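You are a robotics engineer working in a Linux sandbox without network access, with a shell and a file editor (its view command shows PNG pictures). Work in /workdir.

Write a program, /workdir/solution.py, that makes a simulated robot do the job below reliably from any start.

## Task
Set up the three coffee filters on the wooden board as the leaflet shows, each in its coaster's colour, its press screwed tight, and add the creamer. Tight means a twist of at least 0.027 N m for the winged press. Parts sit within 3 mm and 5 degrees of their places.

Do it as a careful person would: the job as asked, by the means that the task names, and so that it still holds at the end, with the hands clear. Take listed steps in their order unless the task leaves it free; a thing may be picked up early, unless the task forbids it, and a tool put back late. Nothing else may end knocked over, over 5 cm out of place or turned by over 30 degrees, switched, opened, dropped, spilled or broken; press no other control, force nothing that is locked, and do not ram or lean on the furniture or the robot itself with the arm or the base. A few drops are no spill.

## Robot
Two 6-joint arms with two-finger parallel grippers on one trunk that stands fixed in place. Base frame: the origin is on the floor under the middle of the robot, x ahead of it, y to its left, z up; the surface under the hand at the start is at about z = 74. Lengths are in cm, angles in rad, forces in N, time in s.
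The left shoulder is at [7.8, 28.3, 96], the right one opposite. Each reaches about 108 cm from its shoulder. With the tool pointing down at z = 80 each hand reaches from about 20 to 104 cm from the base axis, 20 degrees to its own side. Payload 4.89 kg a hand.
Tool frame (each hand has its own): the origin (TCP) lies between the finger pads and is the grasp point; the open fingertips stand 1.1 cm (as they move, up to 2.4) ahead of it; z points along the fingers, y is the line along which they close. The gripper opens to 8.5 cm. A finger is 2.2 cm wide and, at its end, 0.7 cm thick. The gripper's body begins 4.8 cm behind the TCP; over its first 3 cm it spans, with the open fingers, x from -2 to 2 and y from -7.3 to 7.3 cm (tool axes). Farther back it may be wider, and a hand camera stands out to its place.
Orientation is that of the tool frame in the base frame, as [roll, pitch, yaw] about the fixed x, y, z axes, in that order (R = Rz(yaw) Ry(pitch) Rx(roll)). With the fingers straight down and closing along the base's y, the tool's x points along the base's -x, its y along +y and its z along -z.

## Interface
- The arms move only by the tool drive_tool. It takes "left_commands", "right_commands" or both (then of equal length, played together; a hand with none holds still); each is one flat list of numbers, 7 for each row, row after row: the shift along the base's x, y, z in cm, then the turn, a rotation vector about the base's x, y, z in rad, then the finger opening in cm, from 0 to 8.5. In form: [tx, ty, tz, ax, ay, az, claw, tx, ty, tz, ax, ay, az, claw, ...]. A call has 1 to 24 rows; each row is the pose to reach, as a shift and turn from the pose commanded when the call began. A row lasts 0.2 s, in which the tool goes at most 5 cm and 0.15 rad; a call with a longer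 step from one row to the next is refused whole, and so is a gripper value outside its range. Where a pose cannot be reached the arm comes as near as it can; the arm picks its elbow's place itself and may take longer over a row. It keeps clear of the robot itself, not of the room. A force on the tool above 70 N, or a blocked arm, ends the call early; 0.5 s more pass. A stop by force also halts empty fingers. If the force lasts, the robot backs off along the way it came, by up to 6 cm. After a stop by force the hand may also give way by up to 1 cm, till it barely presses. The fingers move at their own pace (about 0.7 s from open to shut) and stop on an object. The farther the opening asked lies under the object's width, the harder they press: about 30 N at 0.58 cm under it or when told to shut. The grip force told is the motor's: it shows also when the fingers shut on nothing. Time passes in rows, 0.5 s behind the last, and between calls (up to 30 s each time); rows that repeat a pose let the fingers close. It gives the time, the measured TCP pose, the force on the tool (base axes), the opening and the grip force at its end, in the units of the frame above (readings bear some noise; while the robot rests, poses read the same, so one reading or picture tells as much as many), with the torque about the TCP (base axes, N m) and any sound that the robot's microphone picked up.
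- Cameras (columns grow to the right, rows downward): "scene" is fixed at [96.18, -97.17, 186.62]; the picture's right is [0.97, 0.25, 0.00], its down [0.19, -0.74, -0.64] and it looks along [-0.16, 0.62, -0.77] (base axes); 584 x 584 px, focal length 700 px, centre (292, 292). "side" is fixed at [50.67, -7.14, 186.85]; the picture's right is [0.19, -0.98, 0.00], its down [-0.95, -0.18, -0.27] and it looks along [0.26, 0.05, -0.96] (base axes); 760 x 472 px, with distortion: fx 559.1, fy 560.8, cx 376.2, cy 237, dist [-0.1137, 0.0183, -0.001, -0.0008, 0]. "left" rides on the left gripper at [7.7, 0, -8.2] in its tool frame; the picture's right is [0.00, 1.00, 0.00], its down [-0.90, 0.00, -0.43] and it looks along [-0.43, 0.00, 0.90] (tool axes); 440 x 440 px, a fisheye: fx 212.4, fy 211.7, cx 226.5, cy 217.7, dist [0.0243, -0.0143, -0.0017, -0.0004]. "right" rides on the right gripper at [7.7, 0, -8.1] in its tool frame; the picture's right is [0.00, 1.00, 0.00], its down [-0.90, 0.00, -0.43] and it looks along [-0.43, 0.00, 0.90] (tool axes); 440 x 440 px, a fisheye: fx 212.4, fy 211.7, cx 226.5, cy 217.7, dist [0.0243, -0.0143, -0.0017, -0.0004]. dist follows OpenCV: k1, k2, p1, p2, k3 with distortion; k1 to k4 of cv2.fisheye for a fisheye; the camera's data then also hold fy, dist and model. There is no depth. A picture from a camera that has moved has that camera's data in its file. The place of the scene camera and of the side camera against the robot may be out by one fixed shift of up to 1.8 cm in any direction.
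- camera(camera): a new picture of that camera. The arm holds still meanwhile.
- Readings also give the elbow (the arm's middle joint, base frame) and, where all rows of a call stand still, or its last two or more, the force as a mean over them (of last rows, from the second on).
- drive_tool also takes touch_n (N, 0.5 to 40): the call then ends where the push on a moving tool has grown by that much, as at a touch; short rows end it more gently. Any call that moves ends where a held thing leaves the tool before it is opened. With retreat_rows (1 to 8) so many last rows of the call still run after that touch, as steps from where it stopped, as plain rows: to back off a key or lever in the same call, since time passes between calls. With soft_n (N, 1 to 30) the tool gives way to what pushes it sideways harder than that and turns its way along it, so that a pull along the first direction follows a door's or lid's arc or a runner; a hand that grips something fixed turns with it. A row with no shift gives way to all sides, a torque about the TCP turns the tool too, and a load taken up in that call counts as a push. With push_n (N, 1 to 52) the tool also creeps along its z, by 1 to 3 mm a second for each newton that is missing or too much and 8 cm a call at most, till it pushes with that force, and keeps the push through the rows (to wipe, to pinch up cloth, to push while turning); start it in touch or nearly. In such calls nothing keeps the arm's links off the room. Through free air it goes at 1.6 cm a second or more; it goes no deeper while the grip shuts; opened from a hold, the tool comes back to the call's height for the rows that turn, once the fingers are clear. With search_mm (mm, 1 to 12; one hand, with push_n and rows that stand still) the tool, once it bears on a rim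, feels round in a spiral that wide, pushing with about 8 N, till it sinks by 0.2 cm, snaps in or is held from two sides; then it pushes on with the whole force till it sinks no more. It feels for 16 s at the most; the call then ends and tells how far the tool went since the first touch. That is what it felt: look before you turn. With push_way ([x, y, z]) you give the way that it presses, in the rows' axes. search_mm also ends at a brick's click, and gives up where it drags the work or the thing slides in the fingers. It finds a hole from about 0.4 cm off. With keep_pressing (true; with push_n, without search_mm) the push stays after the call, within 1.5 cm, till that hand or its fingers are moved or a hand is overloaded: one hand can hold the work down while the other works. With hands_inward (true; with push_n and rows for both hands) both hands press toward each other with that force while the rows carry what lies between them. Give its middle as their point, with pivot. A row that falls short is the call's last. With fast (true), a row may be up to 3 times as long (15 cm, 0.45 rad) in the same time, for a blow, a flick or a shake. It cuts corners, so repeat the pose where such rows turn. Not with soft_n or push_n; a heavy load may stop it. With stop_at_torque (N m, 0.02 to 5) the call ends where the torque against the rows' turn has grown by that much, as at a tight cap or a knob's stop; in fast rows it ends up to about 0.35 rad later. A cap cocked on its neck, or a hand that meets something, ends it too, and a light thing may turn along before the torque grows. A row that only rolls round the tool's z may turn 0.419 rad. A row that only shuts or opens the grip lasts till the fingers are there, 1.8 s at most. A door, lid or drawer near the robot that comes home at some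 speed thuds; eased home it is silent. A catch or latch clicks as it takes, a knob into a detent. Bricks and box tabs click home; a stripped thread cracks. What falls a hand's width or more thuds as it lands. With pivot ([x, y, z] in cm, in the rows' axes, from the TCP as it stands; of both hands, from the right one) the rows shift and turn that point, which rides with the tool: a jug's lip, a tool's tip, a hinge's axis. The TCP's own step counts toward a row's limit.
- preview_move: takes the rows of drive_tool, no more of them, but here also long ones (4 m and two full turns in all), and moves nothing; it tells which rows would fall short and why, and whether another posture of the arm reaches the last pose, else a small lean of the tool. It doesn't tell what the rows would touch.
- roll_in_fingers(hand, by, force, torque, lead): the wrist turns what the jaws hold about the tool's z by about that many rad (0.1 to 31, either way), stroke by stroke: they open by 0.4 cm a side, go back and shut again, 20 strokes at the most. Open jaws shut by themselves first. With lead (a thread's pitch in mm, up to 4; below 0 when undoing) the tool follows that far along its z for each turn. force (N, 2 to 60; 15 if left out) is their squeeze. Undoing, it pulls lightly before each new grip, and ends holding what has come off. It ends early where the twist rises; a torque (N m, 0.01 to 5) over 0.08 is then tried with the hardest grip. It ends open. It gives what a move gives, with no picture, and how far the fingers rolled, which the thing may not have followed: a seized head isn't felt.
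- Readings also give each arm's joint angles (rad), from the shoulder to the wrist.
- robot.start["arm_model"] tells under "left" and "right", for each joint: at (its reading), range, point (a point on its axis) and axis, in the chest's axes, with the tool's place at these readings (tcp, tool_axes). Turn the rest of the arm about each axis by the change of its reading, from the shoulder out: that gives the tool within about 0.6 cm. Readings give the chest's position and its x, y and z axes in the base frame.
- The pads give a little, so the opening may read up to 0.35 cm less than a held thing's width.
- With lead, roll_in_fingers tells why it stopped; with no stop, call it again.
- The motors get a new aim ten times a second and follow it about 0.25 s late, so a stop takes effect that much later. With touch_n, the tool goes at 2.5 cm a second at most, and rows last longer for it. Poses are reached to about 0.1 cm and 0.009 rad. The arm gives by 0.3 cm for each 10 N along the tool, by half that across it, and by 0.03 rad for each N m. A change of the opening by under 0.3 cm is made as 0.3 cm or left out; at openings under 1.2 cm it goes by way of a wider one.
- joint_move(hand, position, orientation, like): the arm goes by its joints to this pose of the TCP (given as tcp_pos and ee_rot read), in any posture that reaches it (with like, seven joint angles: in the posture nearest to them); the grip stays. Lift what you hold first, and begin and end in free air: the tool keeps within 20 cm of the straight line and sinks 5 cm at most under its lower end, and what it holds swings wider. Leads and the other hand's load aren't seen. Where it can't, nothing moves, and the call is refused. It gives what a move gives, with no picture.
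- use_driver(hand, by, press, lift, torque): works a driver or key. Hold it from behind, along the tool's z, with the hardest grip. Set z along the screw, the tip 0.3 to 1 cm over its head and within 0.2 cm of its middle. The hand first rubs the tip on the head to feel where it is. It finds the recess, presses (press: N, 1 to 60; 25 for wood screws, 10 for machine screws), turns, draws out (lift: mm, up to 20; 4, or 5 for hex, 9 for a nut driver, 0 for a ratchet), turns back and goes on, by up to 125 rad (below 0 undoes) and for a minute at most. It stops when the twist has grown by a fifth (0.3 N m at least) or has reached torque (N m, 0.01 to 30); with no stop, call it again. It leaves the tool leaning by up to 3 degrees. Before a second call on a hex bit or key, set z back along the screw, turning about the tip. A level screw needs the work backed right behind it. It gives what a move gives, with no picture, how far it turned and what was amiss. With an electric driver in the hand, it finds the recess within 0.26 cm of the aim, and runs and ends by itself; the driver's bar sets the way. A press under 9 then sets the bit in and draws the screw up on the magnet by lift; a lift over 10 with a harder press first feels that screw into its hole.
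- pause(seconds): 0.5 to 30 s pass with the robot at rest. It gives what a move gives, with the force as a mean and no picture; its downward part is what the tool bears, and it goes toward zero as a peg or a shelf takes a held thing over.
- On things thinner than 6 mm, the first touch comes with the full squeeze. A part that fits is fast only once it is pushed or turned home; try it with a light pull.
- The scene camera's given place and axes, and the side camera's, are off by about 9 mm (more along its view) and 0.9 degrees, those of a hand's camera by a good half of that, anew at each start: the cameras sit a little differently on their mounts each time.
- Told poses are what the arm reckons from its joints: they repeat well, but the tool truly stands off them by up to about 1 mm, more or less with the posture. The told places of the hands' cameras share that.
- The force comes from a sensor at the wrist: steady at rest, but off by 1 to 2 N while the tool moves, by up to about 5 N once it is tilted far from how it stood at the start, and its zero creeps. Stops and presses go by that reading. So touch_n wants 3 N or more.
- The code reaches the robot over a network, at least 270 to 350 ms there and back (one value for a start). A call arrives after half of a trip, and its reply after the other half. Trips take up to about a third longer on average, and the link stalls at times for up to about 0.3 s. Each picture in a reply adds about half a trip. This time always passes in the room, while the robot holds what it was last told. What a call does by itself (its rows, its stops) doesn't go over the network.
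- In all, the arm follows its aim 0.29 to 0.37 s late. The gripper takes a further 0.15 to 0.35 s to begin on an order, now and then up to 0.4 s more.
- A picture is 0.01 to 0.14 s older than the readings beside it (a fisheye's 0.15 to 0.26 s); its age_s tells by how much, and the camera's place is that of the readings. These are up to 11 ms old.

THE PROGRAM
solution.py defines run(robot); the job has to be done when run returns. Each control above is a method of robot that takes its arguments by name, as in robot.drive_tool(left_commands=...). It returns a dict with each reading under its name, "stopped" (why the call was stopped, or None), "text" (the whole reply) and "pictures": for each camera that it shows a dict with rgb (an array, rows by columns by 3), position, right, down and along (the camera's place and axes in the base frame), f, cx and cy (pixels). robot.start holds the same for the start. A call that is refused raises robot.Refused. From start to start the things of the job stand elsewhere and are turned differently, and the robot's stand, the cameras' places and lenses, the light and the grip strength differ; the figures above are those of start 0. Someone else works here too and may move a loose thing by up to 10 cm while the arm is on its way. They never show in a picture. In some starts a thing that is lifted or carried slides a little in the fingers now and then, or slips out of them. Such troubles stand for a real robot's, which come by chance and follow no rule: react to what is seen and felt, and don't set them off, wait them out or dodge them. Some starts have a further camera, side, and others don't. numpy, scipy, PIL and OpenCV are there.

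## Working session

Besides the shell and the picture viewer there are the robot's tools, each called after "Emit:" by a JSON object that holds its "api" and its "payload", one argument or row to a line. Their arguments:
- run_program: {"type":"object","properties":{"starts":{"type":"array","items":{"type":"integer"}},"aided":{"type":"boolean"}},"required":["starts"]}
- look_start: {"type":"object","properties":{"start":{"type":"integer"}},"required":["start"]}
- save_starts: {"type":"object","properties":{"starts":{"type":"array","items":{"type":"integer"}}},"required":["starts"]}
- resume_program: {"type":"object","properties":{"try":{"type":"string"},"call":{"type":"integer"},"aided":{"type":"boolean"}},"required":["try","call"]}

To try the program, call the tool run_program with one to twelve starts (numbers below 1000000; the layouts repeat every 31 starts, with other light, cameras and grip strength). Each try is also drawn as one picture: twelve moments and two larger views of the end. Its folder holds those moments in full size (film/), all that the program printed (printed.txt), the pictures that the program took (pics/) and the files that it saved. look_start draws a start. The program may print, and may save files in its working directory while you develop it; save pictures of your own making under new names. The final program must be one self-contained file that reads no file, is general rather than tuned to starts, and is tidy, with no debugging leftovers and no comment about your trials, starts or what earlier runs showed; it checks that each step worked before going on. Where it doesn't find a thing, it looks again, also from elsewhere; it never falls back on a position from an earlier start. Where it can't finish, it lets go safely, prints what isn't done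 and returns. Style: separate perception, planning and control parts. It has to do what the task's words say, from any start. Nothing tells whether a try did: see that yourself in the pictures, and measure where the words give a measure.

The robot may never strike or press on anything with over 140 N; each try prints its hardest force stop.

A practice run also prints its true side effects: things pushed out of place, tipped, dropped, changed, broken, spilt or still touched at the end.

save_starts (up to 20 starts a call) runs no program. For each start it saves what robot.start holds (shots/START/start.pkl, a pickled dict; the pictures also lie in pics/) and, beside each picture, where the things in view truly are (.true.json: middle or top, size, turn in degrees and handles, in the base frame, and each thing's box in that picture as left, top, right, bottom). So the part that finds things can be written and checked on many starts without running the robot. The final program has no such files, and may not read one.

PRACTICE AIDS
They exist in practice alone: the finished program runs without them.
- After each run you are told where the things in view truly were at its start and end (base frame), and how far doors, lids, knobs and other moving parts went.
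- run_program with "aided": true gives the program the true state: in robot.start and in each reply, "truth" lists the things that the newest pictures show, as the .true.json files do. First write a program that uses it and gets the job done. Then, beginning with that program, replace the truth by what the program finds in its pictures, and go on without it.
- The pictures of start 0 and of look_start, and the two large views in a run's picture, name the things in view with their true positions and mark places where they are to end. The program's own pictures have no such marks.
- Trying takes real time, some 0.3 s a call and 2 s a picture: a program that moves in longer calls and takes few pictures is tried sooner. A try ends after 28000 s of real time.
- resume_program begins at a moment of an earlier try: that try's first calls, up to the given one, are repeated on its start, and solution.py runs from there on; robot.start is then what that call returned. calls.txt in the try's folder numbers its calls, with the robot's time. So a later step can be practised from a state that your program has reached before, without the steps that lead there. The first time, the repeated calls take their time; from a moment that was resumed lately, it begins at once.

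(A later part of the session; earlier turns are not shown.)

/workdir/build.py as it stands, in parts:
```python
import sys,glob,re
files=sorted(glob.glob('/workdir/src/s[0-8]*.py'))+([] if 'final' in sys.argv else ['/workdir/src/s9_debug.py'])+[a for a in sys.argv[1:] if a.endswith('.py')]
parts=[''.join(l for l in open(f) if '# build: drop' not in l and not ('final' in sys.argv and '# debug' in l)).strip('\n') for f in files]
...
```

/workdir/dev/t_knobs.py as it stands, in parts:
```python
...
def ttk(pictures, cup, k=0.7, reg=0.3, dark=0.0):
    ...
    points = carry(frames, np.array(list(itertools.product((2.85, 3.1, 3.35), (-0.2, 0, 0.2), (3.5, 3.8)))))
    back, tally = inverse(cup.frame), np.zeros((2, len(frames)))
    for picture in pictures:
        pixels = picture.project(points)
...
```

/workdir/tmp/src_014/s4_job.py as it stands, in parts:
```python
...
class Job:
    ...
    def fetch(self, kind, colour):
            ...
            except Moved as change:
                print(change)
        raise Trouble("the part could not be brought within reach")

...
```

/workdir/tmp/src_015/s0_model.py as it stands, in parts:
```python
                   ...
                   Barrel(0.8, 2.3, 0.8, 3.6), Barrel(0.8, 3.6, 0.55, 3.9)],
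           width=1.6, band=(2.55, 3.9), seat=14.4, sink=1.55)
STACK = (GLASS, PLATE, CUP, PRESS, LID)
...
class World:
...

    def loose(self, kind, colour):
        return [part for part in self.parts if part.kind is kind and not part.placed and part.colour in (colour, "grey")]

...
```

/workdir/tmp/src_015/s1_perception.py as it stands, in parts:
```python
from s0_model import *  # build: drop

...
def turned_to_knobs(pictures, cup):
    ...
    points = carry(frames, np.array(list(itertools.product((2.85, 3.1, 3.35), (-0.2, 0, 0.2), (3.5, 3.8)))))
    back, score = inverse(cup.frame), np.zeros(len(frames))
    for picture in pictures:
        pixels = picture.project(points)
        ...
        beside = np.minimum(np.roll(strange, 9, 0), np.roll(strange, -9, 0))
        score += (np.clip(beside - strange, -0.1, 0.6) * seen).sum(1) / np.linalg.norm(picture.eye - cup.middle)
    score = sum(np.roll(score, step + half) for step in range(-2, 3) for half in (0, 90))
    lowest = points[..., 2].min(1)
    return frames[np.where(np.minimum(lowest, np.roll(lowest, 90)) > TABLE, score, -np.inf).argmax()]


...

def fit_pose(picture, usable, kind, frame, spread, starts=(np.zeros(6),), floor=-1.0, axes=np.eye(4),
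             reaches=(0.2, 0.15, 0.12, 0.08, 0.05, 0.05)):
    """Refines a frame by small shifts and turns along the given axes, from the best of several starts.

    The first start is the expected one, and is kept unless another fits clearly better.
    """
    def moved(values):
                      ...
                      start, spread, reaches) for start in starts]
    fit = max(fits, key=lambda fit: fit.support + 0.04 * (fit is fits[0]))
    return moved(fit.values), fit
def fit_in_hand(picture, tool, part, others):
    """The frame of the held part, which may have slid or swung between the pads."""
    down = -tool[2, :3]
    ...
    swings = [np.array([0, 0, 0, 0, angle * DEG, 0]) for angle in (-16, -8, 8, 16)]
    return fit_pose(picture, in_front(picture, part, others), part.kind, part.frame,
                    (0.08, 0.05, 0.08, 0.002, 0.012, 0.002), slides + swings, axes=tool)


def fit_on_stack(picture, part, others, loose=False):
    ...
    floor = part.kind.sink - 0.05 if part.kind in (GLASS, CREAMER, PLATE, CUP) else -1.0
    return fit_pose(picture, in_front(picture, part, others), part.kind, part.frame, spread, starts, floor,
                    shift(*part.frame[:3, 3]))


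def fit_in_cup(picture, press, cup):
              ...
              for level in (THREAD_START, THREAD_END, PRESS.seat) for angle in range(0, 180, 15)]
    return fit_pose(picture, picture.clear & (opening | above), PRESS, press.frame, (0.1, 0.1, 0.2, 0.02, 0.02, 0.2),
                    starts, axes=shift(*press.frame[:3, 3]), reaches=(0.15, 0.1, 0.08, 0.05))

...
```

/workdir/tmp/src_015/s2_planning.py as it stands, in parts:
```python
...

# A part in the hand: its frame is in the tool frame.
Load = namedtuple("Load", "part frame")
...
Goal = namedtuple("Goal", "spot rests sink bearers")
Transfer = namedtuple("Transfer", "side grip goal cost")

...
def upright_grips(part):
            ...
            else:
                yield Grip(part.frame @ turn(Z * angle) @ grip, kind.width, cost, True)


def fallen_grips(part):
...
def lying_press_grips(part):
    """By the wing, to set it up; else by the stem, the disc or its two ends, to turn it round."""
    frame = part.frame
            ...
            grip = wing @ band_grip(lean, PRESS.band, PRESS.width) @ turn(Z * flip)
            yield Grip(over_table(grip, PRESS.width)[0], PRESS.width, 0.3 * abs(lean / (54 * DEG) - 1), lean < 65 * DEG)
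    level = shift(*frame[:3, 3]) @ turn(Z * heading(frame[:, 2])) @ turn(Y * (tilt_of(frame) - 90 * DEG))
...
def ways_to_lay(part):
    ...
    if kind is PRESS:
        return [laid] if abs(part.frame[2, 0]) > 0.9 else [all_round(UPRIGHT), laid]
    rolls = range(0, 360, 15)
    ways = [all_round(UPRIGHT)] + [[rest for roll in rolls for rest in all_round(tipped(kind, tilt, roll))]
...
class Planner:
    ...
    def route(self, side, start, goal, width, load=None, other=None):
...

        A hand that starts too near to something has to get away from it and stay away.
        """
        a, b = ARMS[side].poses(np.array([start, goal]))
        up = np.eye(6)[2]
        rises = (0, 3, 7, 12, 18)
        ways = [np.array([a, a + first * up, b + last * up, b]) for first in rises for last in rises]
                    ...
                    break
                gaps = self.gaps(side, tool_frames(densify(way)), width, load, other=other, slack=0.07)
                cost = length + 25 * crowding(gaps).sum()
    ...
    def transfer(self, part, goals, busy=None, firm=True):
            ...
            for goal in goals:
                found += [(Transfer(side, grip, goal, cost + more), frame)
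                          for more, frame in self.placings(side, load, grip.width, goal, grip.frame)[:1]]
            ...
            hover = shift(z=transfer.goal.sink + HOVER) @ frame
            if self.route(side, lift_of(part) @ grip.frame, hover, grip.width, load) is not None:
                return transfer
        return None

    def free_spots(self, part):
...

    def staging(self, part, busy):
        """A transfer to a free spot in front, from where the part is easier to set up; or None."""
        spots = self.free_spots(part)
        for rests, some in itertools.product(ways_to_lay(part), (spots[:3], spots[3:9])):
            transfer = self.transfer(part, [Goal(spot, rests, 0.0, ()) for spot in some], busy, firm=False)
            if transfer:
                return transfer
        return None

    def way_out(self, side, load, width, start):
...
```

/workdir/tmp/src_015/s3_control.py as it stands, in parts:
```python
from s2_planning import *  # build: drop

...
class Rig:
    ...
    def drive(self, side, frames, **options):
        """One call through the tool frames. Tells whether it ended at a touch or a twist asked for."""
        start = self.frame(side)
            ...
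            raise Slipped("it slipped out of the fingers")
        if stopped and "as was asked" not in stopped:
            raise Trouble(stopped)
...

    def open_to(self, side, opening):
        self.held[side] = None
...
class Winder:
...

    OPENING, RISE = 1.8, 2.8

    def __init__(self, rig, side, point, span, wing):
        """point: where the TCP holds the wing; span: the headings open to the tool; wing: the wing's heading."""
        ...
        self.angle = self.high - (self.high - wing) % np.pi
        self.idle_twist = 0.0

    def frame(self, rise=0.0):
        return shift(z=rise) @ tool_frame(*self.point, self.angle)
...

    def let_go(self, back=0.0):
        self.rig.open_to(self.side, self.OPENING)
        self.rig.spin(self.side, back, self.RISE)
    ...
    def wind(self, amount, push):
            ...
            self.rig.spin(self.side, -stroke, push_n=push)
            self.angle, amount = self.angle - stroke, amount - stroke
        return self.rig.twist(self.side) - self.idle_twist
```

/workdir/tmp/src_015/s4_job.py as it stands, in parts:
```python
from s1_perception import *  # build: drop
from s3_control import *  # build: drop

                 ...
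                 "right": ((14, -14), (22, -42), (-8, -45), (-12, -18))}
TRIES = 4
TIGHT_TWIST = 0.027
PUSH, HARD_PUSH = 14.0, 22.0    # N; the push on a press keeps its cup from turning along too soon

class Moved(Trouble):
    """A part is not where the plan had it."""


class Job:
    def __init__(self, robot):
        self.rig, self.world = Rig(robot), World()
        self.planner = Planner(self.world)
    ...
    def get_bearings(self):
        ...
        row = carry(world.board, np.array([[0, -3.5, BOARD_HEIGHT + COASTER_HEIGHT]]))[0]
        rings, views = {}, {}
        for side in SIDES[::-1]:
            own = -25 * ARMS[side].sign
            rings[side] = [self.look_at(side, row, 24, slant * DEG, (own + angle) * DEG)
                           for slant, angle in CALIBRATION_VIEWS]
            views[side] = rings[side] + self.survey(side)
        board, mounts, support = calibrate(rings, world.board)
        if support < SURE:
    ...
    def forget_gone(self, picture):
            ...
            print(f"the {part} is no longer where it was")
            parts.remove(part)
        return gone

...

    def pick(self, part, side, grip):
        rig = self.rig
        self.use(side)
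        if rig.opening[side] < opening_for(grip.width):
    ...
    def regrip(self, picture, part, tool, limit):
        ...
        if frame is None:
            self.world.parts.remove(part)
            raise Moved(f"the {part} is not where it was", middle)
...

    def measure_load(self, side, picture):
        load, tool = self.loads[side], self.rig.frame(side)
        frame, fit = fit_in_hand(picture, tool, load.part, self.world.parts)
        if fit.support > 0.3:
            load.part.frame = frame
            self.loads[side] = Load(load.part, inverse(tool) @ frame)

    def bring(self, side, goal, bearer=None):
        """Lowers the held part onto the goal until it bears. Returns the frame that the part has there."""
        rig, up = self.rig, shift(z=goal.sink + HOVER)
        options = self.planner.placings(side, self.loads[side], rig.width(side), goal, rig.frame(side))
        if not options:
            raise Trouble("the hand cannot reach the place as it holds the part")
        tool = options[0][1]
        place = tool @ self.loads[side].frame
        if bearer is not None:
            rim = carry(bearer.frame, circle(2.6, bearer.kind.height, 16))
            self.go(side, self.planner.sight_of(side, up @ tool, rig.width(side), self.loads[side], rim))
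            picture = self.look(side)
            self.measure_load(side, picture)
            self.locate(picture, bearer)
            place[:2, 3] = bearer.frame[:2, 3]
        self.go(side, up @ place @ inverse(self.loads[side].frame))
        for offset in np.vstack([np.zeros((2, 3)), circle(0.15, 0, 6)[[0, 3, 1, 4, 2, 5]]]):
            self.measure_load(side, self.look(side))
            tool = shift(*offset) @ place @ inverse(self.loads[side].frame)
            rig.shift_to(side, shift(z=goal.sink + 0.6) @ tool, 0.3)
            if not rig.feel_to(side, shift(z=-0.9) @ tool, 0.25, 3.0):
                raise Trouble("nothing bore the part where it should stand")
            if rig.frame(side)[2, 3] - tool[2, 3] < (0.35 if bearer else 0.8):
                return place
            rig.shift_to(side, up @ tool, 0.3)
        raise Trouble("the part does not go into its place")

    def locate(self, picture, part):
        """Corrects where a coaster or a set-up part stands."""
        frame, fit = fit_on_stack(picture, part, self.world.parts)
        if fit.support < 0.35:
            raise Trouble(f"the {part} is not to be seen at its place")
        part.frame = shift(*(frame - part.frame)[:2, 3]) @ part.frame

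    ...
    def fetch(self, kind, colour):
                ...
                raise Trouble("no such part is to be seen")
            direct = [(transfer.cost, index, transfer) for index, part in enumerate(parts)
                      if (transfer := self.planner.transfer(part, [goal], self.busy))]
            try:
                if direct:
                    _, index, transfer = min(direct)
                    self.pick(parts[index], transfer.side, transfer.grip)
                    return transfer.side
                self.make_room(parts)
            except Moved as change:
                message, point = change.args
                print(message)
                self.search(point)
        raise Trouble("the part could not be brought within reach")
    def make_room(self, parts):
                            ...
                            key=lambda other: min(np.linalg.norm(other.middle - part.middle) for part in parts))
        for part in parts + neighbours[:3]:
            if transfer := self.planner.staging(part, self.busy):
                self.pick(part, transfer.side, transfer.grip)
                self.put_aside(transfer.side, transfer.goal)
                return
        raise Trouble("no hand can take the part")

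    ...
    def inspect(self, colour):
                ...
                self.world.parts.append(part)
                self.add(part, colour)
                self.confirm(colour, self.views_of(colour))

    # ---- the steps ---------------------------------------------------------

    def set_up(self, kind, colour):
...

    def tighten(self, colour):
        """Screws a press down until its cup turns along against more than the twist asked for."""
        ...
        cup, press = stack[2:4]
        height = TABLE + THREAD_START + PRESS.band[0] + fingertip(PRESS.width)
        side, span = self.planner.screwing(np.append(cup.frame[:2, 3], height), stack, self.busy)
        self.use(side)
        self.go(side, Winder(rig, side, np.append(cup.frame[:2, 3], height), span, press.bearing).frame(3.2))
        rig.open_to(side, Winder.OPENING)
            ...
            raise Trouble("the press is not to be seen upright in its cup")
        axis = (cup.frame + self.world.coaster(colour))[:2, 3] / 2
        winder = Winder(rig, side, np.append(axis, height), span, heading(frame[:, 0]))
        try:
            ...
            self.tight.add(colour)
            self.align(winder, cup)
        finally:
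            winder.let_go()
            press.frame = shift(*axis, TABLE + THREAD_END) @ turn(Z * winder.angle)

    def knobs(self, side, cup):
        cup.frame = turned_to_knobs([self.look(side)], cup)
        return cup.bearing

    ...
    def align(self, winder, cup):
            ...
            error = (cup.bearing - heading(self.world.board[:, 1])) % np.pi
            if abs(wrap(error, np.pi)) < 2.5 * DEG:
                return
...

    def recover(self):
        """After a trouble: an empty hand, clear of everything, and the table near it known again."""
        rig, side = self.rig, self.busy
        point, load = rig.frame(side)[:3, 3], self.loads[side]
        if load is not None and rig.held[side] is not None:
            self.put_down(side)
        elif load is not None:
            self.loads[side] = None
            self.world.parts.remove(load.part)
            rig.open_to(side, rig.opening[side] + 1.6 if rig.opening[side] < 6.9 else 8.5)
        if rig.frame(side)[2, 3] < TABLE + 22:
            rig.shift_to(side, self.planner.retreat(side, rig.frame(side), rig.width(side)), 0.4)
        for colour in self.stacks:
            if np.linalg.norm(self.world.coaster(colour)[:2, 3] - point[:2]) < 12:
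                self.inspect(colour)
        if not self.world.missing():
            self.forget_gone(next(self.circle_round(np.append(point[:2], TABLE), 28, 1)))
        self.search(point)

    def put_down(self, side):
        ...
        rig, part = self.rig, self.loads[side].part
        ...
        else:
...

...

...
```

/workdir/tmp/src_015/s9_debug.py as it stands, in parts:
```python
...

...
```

```bash
cd /workdir && python3 - <<'EOF'
import re
def sub(path, old, new, count=1):
    s=open(path).read(); assert s.count(old)>=1, (path, old[:60]); open(path,'w').write(s.replace(old,new,count))
M,P,L,C,J=[f'src/{n}.py' for n in ('s0_model','s1_perception','s2_planning','s3_control','s4_job')]

sub(M,'width=1.6, band=(2.55, 3.9), seat=14.4, sink=1.55)','width=1.6, band=(2.55, 3.9), seat=14.3, sink=1.65)')
sub(M,'''    def loose(self, kind, colour):''','''    def forget(self, part):
        self.parts = [other for other in self.parts if other is not part]

    def loose(self, kind, colour):''')

sub(P,'''    back, score = inverse(cup.frame), np.zeros(len(frames))
''','''    back, tally = inverse(cup.frame), np.zeros((2, len(frames)))
''')
sub(P,'''        score += (np.clip(beside - strange, -0.1, 0.6) * seen).sum(1) / np.linalg.norm(picture.eye - cup.middle)
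    score = sum(np.roll(score, step + half) for step in range(-2, 3) for half in (0, 90))
    lowest = points[..., 2].min(1)
    return frames[np.where(np.minimum(lowest, np.roll(lowest, 90)) > TABLE, score, -np.inf).argmax()]
''','''        likeness = np.clip(beside - strange, -0.1, 0.6) - 0.5 * np.clip(strange, 0, 1)
        tally += [(likeness * seen).mean(1), seen.mean(1)]
    score, count = sum(np.roll(tally, step + half, 1) for step in range(-2, 3) for half in (0, 90))
    lowest = points[..., 2].min(1)
    return frames[np.where(np.minimum(lowest, np.roll(lowest, 90)) > TABLE, score / (count + 1.5), -np.inf).argmax()]
''')
sub(P,'''def fit_pose(picture, usable, kind, frame, spread, starts=(np.zeros(6),), floor=-1.0, axes=np.eye(4),
             reaches=(0.2, 0.15, 0.12, 0.08, 0.05, 0.05)):
    """Refines a frame by small shifts and turns along the given axes, from the best of several starts.

    The first start is the expected one, and is kept unless another fits clearly better.
    """''','''def fit_pose(picture, usable, kind, frame, axes, spread, starts=(np.zeros(6),), floor=-1.0, lead=0.04,
             reaches=(0.2, 0.15, 0.12, 0.08, 0.05, 0.05)):
    """Refines a frame by small shifts and turns along the given axes, from the best of several starts.

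    The first start is the expected one, and is kept unless another has more support by the lead.
    """''')
sub(P,'fit.support + 0.04 * (fit is fits[0])','fit.support + lead * (fit is fits[0])')
sub(P,'''    """The frame of the held part, which may have slid or swung between the pads."""''','''    """The frame of the held part, which may have slid or swung between the pads; None if too little of it shows."""''')
sub(P,'''    return fit_pose(picture, in_front(picture, part, others), part.kind, part.frame,
                    (0.08, 0.05, 0.08, 0.002, 0.012, 0.002), slides + swings, axes=tool)
''','''    frame, fit = fit_pose(picture, in_front(picture, part, others), part.kind, part.frame, tool,
                          (0.08, 0.05, 0.08, 0.002, 0.012, 0.002), slides + swings, lead=0.08)
    return frame if fit.support > 0.35 and fit.count > 45 else None
''')
sub(P,'''    return fit_pose(picture, in_front(picture, part, others), part.kind, part.frame, spread, starts, floor,
                    shift(*part.frame[:3, 3]))
''','''    return fit_pose(picture, in_front(picture, part, others), part.kind, part.frame, shift(*part.frame[:3, 3]),
                    spread, starts, floor)


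def fit_knobs(picture, cup, others):
    """The frame of a cup on its stack, with the heading that its knobs now have."""
    frame = fit_on_stack(picture, cup, others)[0]
    frame = turned_to_knobs([picture], Part(CUP, cup.colour, shift(*(frame - cup.frame)[:2, 3]) @ cup.frame))
    return fit_pose(picture, in_front(picture, cup, others), CUP, frame, shift(*frame[:3, 3]),
                    (0.1, 0.1, 1e-4, 1e-5, 1e-5, 0.1), floor=CUP.sink, reaches=(0.15, 0.1, 0.08, 0.05, 0.05))[0]
''')
sub(P,'''    return fit_pose(picture, picture.clear & (opening | above), PRESS, press.frame, (0.1, 0.1, 0.2, 0.02, 0.02, 0.2),
                    starts, axes=shift(*press.frame[:3, 3]), reaches=(0.15, 0.1, 0.08, 0.05))''','''    return fit_pose(picture, picture.clear & (opening | above), PRESS, press.frame, shift(*press.frame[:3, 3]),
                    (0.1, 0.1, 0.2, 0.02, 0.02, 0.2), starts, reaches=(0.15, 0.1, 0.08, 0.05))''')

sub(L,'''# A part in the hand: its frame''','''# How a lid goes onto its cup: its low side is hooked over the rim, drawn against it, and it is levelled.
# Each stage gives how far that side is out from the cup and above its place there, and the tilt.
HINGING = ((0.6, 1.2, 17 * DEG), (0.6, 0.0, 17 * DEG), (-0.15, 0.0, 17 * DEG), (-0.15, 0.0, 0.0), (0.0, -1.0, 0.0))

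# A part in the hand: its frame''')
sub(L,'''                yield Grip(part.frame @ turn(Z * angle) @ grip, kind.width, cost, True)
''','''                yield Grip(part.frame @ turn(Z * angle) @ grip, kind.width, cost,
                           kind is not PRESS or abs(lean) < 30 * DEG)
''')
sub(L,'''    """By the wing, to set it up; else by the stem, the disc or its two ends, to turn it round."""''','''    """By the wing, the stem, the disc or its two ends."""''')
sub(L,'0.3 * abs(lean / (54 * DEG) - 1), lean < 65 * DEG)','0.3 * abs(lean / (54 * DEG) - 1), False)')
sub(L,'''        return [laid] if abs(part.frame[2, 0]) > 0.9 else [all_round(UPRIGHT), laid]
''','''        return [all_round(UPRIGHT), laid]
''')
sub(L,'''        A hand that starts too near to something has to get away from it and stay away.
        """
        a, b = ARMS[side].poses(np.array([start, goal]))
''','''        A hand that starts too near to something has to get away from it and stay away.
        """
        a, b = ARMS[side].poses(np.array([start, goal]))
        slack = max(0.07, 0.03 - ARMS[side].solve(start[None])[0][0])
''')
sub(L,'width, load, other=other, slack=0.07)','width, load, other=other, slack=slack)')
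sub(L,'''            if self.route(side, lift_of(part) @ grip.frame, hover, grip.width, load) is not None:
                return transfer
        return None
''','''            if (self.route(side, self.park(side), backed_off(grip.frame), 8.5) is not None
                    and self.route(side, lift_of(part) @ grip.frame, hover, grip.width, load) is not None):
                return transfer
        return None

    def lowering(self, side, load, width, tool, goal):
        """Tool frames from just over a goal to beyond it; tool: the one that has the part at the goal."""
        ways = [np.array([shift(z=goal.sink + 0.6) @ tool, shift(z=-1.4) @ tool])]
        if load.part.kind is LID and goal.bearers:
            place, hinge = tool @ load.frame, np.array([2.6, 0, 0.5])
            rim = shift(*place[:3, 3]) @ shift(z=CUP.seat + CUP.height - LID.seat) @ turn(Z * heading(tool[:, 0]))
            for towards in (rim, rim @ turn(Z * np.pi)):
                level = inverse(towards @ shift(z=LID.seat - CUP.seat - CUP.height)) @ tool
                ways.append(np.array([towards @ shift(hinge[0] + out, 0, up) @ turn(Y * tilt) @ shift(*-hinge) @ level
                                      for out, up, tilt in HINGING]))
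            costs = [self.stroke_costs(side, way[:1], way[1:2], width, load, goal.bearers)[0] for way in ways[1:]]
            return ways[1 + np.argmin(costs)] if np.isfinite(min(costs)) else ways[0]
        return ways[0]
''')
sub(L,'''    def staging(self, part, busy):
        """A transfer to a free spot in front, from where the part is easier to set up; or None."""
        spots = self.free_spots(part)
        for rests, some in itertools.product(ways_to_lay(part), (spots[:3], spots[3:9])):
            transfer = self.transfer(part, [Goal(spot, rests, 0.0, ()) for spot in some], busy, firm=False)
            if transfer:
                return transfer
        return None
''','''    def staging(self, parts, busy):
        """A transfer of one of the parts to a free spot in front, from where it is easier to set up; or None."""
        choices = [(rank, part, rests) for part in parts for rank, rests in enumerate(ways_to_lay(part))]
        for _, part, rests in sorted(choices, key=lambda choice: choice[0]):
            spots = self.free_spots(part)
            for some in (spots[:3], spots[3:9]):
                if transfer := self.transfer(part, [Goal(spot, rests, 0.0, ()) for spot in some], busy, firm=False):
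                    return transfer
        return None
''')
sub(L,'Transfer = namedtuple("Transfer", "side grip goal cost")','Transfer = namedtuple("Transfer", "part side grip goal cost")')
sub(L,'Transfer(side, grip, goal, cost + more)','Transfer(part, side, grip, goal, cost + more)')

sub(C,'''        """One call through the tool frames. Tells whether it ended at a touch or a twist asked for."""''','''        """One call through the tool frames. Tells whether it ended at a touch or a search asked for."""''')
sub(C,'''        if stopped and "as was asked" not in stopped:''','''        if stopped and "as was asked" not in stopped and "search_mm" not in options:''')
sub(C,'''    def open_to(self, side, opening):''','''    def feel_for_hole(self, side):
        """Circles with a light push downwards until what the hand holds sinks in."""
        self.drive(side, [self.frame(side)], push_n=4, search_mm=3, push_way=[0, 0, -1])

    def open_to(self, side, opening):''')
sub(C,'''    OPENING, RISE = 1.8, 2.8
''','''    OPENING, RISE = 1.8, 2.8
    GIVE = 0.05     # cm that the arm yields to each newton of push
''')
sub(C,'''        self.idle_twist = 0.0

''','''        self.idle_twist = self.push = 0.0

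''')
sub(C,'''    def let_go(self, back=0.0):
''','''    def ease_off(self):
        """Takes the push off, which lets the arm, and with it the work, spring back onto the axis."""
        self.rig.drive(self.side, [shift(z=self.GIVE * self.push) @ self.rig.frame(self.side)] * 3)
        self.push = 0.0

    def let_go(self, back=0.0):
''')
sub(C,'''            self.angle, amount = self.angle - stroke, amount - stroke
''','''            self.angle, self.push, amount = self.angle - stroke, push, amount - stroke
''')

s=open(J).read()
a=s.index('    def measure_load('); b=s.index('    def locate(')
s=s[:a]+'''    def measure_load(self, side, picture):
        part, tool = self.loads[side].part, self.rig.frame(side)
        frame = fit_in_hand(picture, tool, part, self.world.parts)
        if frame is not None:
            part.frame = frame
            self.loads[side] = Load(part, inverse(tool) @ frame)

    def tool_at(self, side, goal):
        """The best tool frame that has the held part at the goal."""
        options = self.planner.placings(side, self.loads[side], self.rig.width(side), goal, self.rig.frame(side))
        if not options:
            raise Trouble("the hand cannot reach the place as it holds the part")
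        return options[0][1]

    def aim(self, side, goal, bearer):
        """Looks at how the part sits in the hand, and at its bearer. Returns the goal as it then stands."""
        view = shift(z=goal.sink + HOVER) @ self.tool_at(side, goal)
        if bearer is not None:
            rim = carry(bearer.frame, circle(2.6, bearer.kind.height, 16))
            view = self.planner.sight_of(side, view, self.rig.width(side), self.loads[side], rim)
        self.go(side, view)
        picture = self.look(side)
        self.measure_load(side, picture)
        if bearer is None:
            return goal
        self.locate(picture, bearer)
        return goal._replace(spot=shift(*(bearer.frame - goal.spot)[:2, 3]) @ goal.spot)

    def bring(self, side, goal, bearer=None):
        """Lowers the held part onto the goal until it bears. Returns the frame that the part has there."""
        rig = self.rig
        for offset in AIMS:
            aimed = self.aim(side, goal, bearer)
            tool, load = shift(*offset) @ self.tool_at(side, aimed), self.loads[side]
            hover = shift(z=goal.sink + HOVER) @ tool
            self.go(side, hover)
            over, *stages = self.planner.lowering(side, load, rig.width(side), tool, goal)
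            rig.shift_to(side, over, 0.4)
            if not any(rig.feel_to(side, stage, 0.22, 3.0) for stage in stages):
                raise Trouble("nothing bore the part where it should stand")
            short = (rig.frame(side) @ load.frame - goal.spot)[2, 3] - (tool @ load.frame - goal.spot)[2, 3]
            if short < (0.35 if bearer and load.part.kind is not PRESS else 0.8):
                return shift(*-offset) @ tool @ load.frame
            rig.shift_to(side, hover, 0.3)
        raise Trouble("the part does not go into its place")

'''+s[b:]
s=s.replace('''            short = (rig.frame(side) @ load.frame - goal.spot)[2, 3] - (tool @ load.frame - goal.spot)[2, 3]
''','''            short = ((rig.frame(side) - tool) @ load.frame)[2, 3]
''')
a=s.index('    def recover('); b=s.index('    def work(')
s=s[:a]+'''    def recover(self):
        """After a trouble: an empty hand, clear of everything, and the table near it known again."""
        rig, side = self.rig, self.busy
        point = rig.frame(side)[:3, 3]
        self.free_hand(side)
        if rig.frame(side)[2, 3] < TABLE + 22:
            rig.shift_to(side, self.planner.retreat(side, rig.frame(side), rig.width(side)), 0.4)
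        for colour in self.stacks:
            if np.linalg.norm(self.world.coaster(colour)[:2, 3] - point[:2]) < 12:
                self.inspect(colour)
        if not self.world.missing():
            self.forget_gone(next(self.circle_round(np.append(point[:2], TABLE), 28, 1)))
        self.search(point)

    def free_hand(self, side):
        """Puts down what the hand holds; what it has lost counts as missing."""
        for way in (self.put_away, self.put_away, self.put_straight_down):
            if self.loads[side] is not None and self.rig.held[side] is not None:
                self.attempt("putting a part down", partial(way, side))
        if self.loads[side] is not None:
            self.world.forget(self.loads[side].part)
            self.loads[side] = None
            self.rig.open_to(side, min(8.5, self.rig.opening[side] + 1.6))

    def put_away(self, side):
        rig, part = self.rig, self.loads[side].part
        rig.feel_to(side, shift(z=part.kind.sink + HOVER) @ rig.frame(side))
        self.measure_load(side, self.look(side))
        goal = self.planner.way_out(side, self.loads[side], rig.width(side), rig.frame(side))
        if goal is None:
            raise Trouble("there is no free spot within reach")
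        self.put_aside(side, goal)

    def put_straight_down(self, side):
        rig = self.rig
        rig.feel_to(side, shift(z=TABLE - rig.frame(side)[2, 3]) @ rig.frame(side))
        part = self.loads[side].part
        self.world.forget(part)
        self.release(side, part.frame)

    @staticmethod
    def attempt(name, action, tries=1):
        """Whether the action worked. No fault may end the job while a hand still holds something."""
        for _ in range(tries):
            try:
                action()
                return True
            except Exception as trouble:
                print(f"trouble with {name}: {trouble}")
                _fault(trouble)  # debug
        return False

'''+s[b:]
open(J,'w').write(s)
sub(J,'''class Moved(Trouble):
    """A part is not where the plan had it."""
''','''class Moved(Trouble):
    """A part is not where the plan had it, but somewhere near the point."""

    def __init__(self, message, point):
        super().__init__(message)
        self.point = point
''')
sub(J,'''                message, point = change.args
                print(message)
                self.search(point)''','''                print(change)
                self.search(change.point)''')
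sub(J,'''TRIES = 4
''','''# How far beside its place a part is aimed, try after try, while it catches on a rim.
AIMS = np.vstack([np.zeros((2, 3)), circle(0.15, 0, 6)[[0, 3, 1, 4, 2, 5]]])
TRIES = 4
''')
sub(J,'''        rings, views = {}, {}
        for side in SIDES[::-1]:
            own = -25 * ARMS[side].sign
            rings[side] = [self.look_at(side, row, 24, slant * DEG, (own + angle) * DEG)
                           for slant, angle in CALIBRATION_VIEWS]
            views[side] = rings[side] + self.survey(side)
        board, mounts, support = calibrate(rings, world.board)''','''        views = {}
        for side in SIDES[::-1]:
            own = -25 * ARMS[side].sign
            views[side] = [self.look_at(side, row, 24, slant * DEG, (own + angle) * DEG)
                           for slant, angle in CALIBRATION_VIEWS] + self.survey(side)
        board, mounts, support = calibrate(views, world.board)''')
sub(J,'''            parts.remove(part)
        return gone''','''            self.world.forget(part)
        return gone''')
s=open(J).read().replace('self.world.parts.remove(part)','self.world.forget(part)'); open(J,'w').write(s)
sub(J,'''    def pick(self, part, side, grip):
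        rig = self.rig
''','''    def pick(self, transfer):
        rig, (part, side, grip) = self.rig, transfer[:3]
''')
sub(J,'''            direct = [(transfer.cost, index, transfer) for index, part in enumerate(parts)
                      if (transfer := self.planner.transfer(part, [goal], self.busy))]
            try:
                if direct:
                    _, index, transfer = min(direct)
                    self.pick(parts[index], transfer.side, transfer.grip)
                    return transfer.side''','''            direct = [transfer for part in parts if (transfer := self.planner.transfer(part, [goal], self.busy))]
            try:
                if direct:
                    best = min(direct, key=lambda transfer: transfer.cost)
                    self.pick(best)
                    return best.side''')
sub(J,'''        for part in parts + neighbours[:3]:
            if transfer := self.planner.staging(part, self.busy):
                self.pick(part, transfer.side, transfer.grip)
                self.put_aside(transfer.side, transfer.goal)
                return
        raise Trouble("no hand can take the part")''','''        transfer = self.planner.staging(parts, self.busy) or self.planner.staging(neighbours[:3], self.busy)
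        if transfer is None:
            raise Trouble("no hand can take the part")
        self.pick(transfer)
        self.put_aside(transfer.side, transfer.goal)''')
sub(J,'''        self.add(part, colour)
        self.release(side, place)
''','''        self.add(part, colour)
        if kind is PRESS:
            self.thread_on(side)
        self.release(side, place)
''')
sub(J,'''    def tighten(self, colour):''','''    def thread_on(self, side):
        """Gets a press that bears on the post in its cup down over it, to where the thread begins."""
        for _ in range(3):
            if (self.rig.frame(side) @ self.loads[side].frame)[2, 3] < TABLE + (THREAD_START + PRESS.seat) / 2:
                return
            self.rig.feel_for_hole(side)

    def tighten(self, colour):''')
sub(J,'''        height = TABLE + THREAD_START + PRESS.band[0] + fingertip(PRESS.width)
        side, span = self.planner.screwing(np.append(cup.frame[:2, 3], height), stack, self.busy)
        self.use(side)
        self.go(side, Winder(rig, side, np.append(cup.frame[:2, 3], height), span, press.bearing).frame(3.2))''','''        point = (self.world.coaster(colour) @ shift(z=THREAD_START + PRESS.band[0] + fingertip(PRESS.width)))[:3, 3]
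        side, span = self.planner.screwing(point, stack, self.busy)
        self.use(side)
        self.go(side, Winder(rig, side, point, span, press.bearing).frame(3.2))''')
sub(J,'''        axis = (cup.frame + self.world.coaster(colour))[:2, 3] / 2
        winder = Winder(rig, side, np.append(axis, height), span, heading(frame[:, 0]))''','''        winder = Winder(rig, side, point, span, heading(frame[:, 0]))''')
sub(J,'''            self.align(winder, cup)
        finally:
            winder.let_go()
            press.frame = shift(*axis, TABLE + THREAD_END) @ turn(Z * winder.angle)

    def knobs(self, side, cup):
        cup.frame = turned_to_knobs([self.look(side)], cup)''','''            self.align(winder, cup)
            winder.ease_off()
        finally:
            winder.let_go()
            press.frame = shift(*point[:2], TABLE + THREAD_END) @ turn(Z * winder.angle)

    def knobs(self, side, cup):
        cup.frame = fit_knobs(self.look(side), cup, self.world.parts)''')
sub(J,'if abs(wrap(error, np.pi)) < 2.5 * DEG:','if abs(wrap(error, np.pi)) < 2 * DEG:')
sub('src/s9_debug.py','''def _where(''','''def _fault(error):
    if isinstance(error, _Abort):
        raise error
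    if not isinstance(error, Trouble):
        print(_tb.format_exc())


class _Abort(BaseException):
    pass


def _where(''')
sub('src/s9_debug.py','raise RuntimeError("too many calls")','raise _Abort("too many calls")')
sub('src/s9_debug.py','''    except Exception:
''','''    except (Exception, _Abort):
''')
sub('src/s9_debug.py','> 1000:','> 1200:')
EOF
cat dev/t_plan.py; sed -n 1,60p dev/t_survey.py
```

```text
"""planning-only dry run of the whole job on a layout"""
from prep import *
import time
def dry(w,verbose=True):
    pl=Planner(w); stacks={c:[] for c in (*COLOURS,'grey')}; busy='left'; log=[]; fails=[]
    steps=[(GLASS,'red'),(GLASS,'gold'),(CREAMER,'grey'),(GLASS,'blue')]+[(k,c) for k in STACK[1:] for c in COLOURS]
    for kind,colour in steps:
        goal=Goal(w.coaster(colour)@shift(z=kind.seat),all_round(UPRIGHT),kind.sink,tuple(stacks[colour]))
        for n in range(5):
            parts=[p for p in w.parts if p.kind is kind and not p.placed and p.colour in(colour,'grey')]
            d=[(t.cost,i,t) for i,p in enumerate(parts) if (t:=pl.transfer(p,[goal],busy))]
            if d: _,i,t=min(d); part=parts[i]
            else:
                nb=sorted((o for o in w.parts if not o.placed and o not in parts),key=lambda o:min(np.linalg.norm(o.middle-p.middle) for p in parts))
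                for part in parts+nb[:3]:
                    t=pl.staging(part,busy)
                    if t: break
                if not t: break
            load=Load(part,inverse(t.grip.frame)@part.frame); f=pl.placings(t.side,load,t.grip.width,t.goal,t.grip.frame)[0][1]
            ps=ARMS[t.side].poses(np.array([t.grip.frame,f]))
            log.append(f"{'' if d else '*'}{part.kind.name[-5:]}:{t.side[0]}{ps[0,4]/DEG:.0f}{'' if d else '/w%.1f'%t.grip.width}({t.cost:.0f})")
            if pl.route(t.side,pl.park(t.side),backed_off(t.grip.frame),8.5) is None: log.append('NOROUTE')
            part.frame=f@load.frame; busy=t.side
            if d: part.placed=True; stacks[colour].append(part); break
        if not d:
            fails.append(f'{parts[0]} at {parts[0].middle[:2]} yaw {heading(parts[0].frame[:,2])/DEG:.0f}'); part=parts[0]; part.frame=goal.spot; part.placed=True; stacks[colour].append(part)
        if kind is PRESS:
            c=pl.screwing(np.append(goal.spot[:2,3],TABLE+THREAD_START+3.9+2.44),stacks[colour],busy)
            if c is None: fails.append('screw '+colour)
            else: log.append(f'S{c[0][0]}{(c[1][1]-c[1][0])/DEG:.0f}'); busy=c[0]
    return log,fails
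if __name__=='__main__':
  for run in sys.argv[1:]:
    P,w,T=survey(run); w.parts=T; t=time.time(); log,fails=dry(w)
    print(run,' '.join(log),'FAILS',fails,round(time.time()-t),flush=True)
from prep import *
import time
for run in sys.argv[1:]:
    t=time.time(); P,w,T=survey(run); t1=time.time()
    F=find_parts(P,w,ALL_PARTS); l=inverse(w.board)@w.leaflet
    print(run,'leaflet',l[:2,3],round(heading(l[:,0])/DEG,1),len(F),*compare(F,T),'t %.1f %.1f'%(t1-t,time.time()-t1),flush=True)
    print('   ',{k.name:np.min([f.note for f in F if f.kind is k],0).tolist() for k in RESTS})
```

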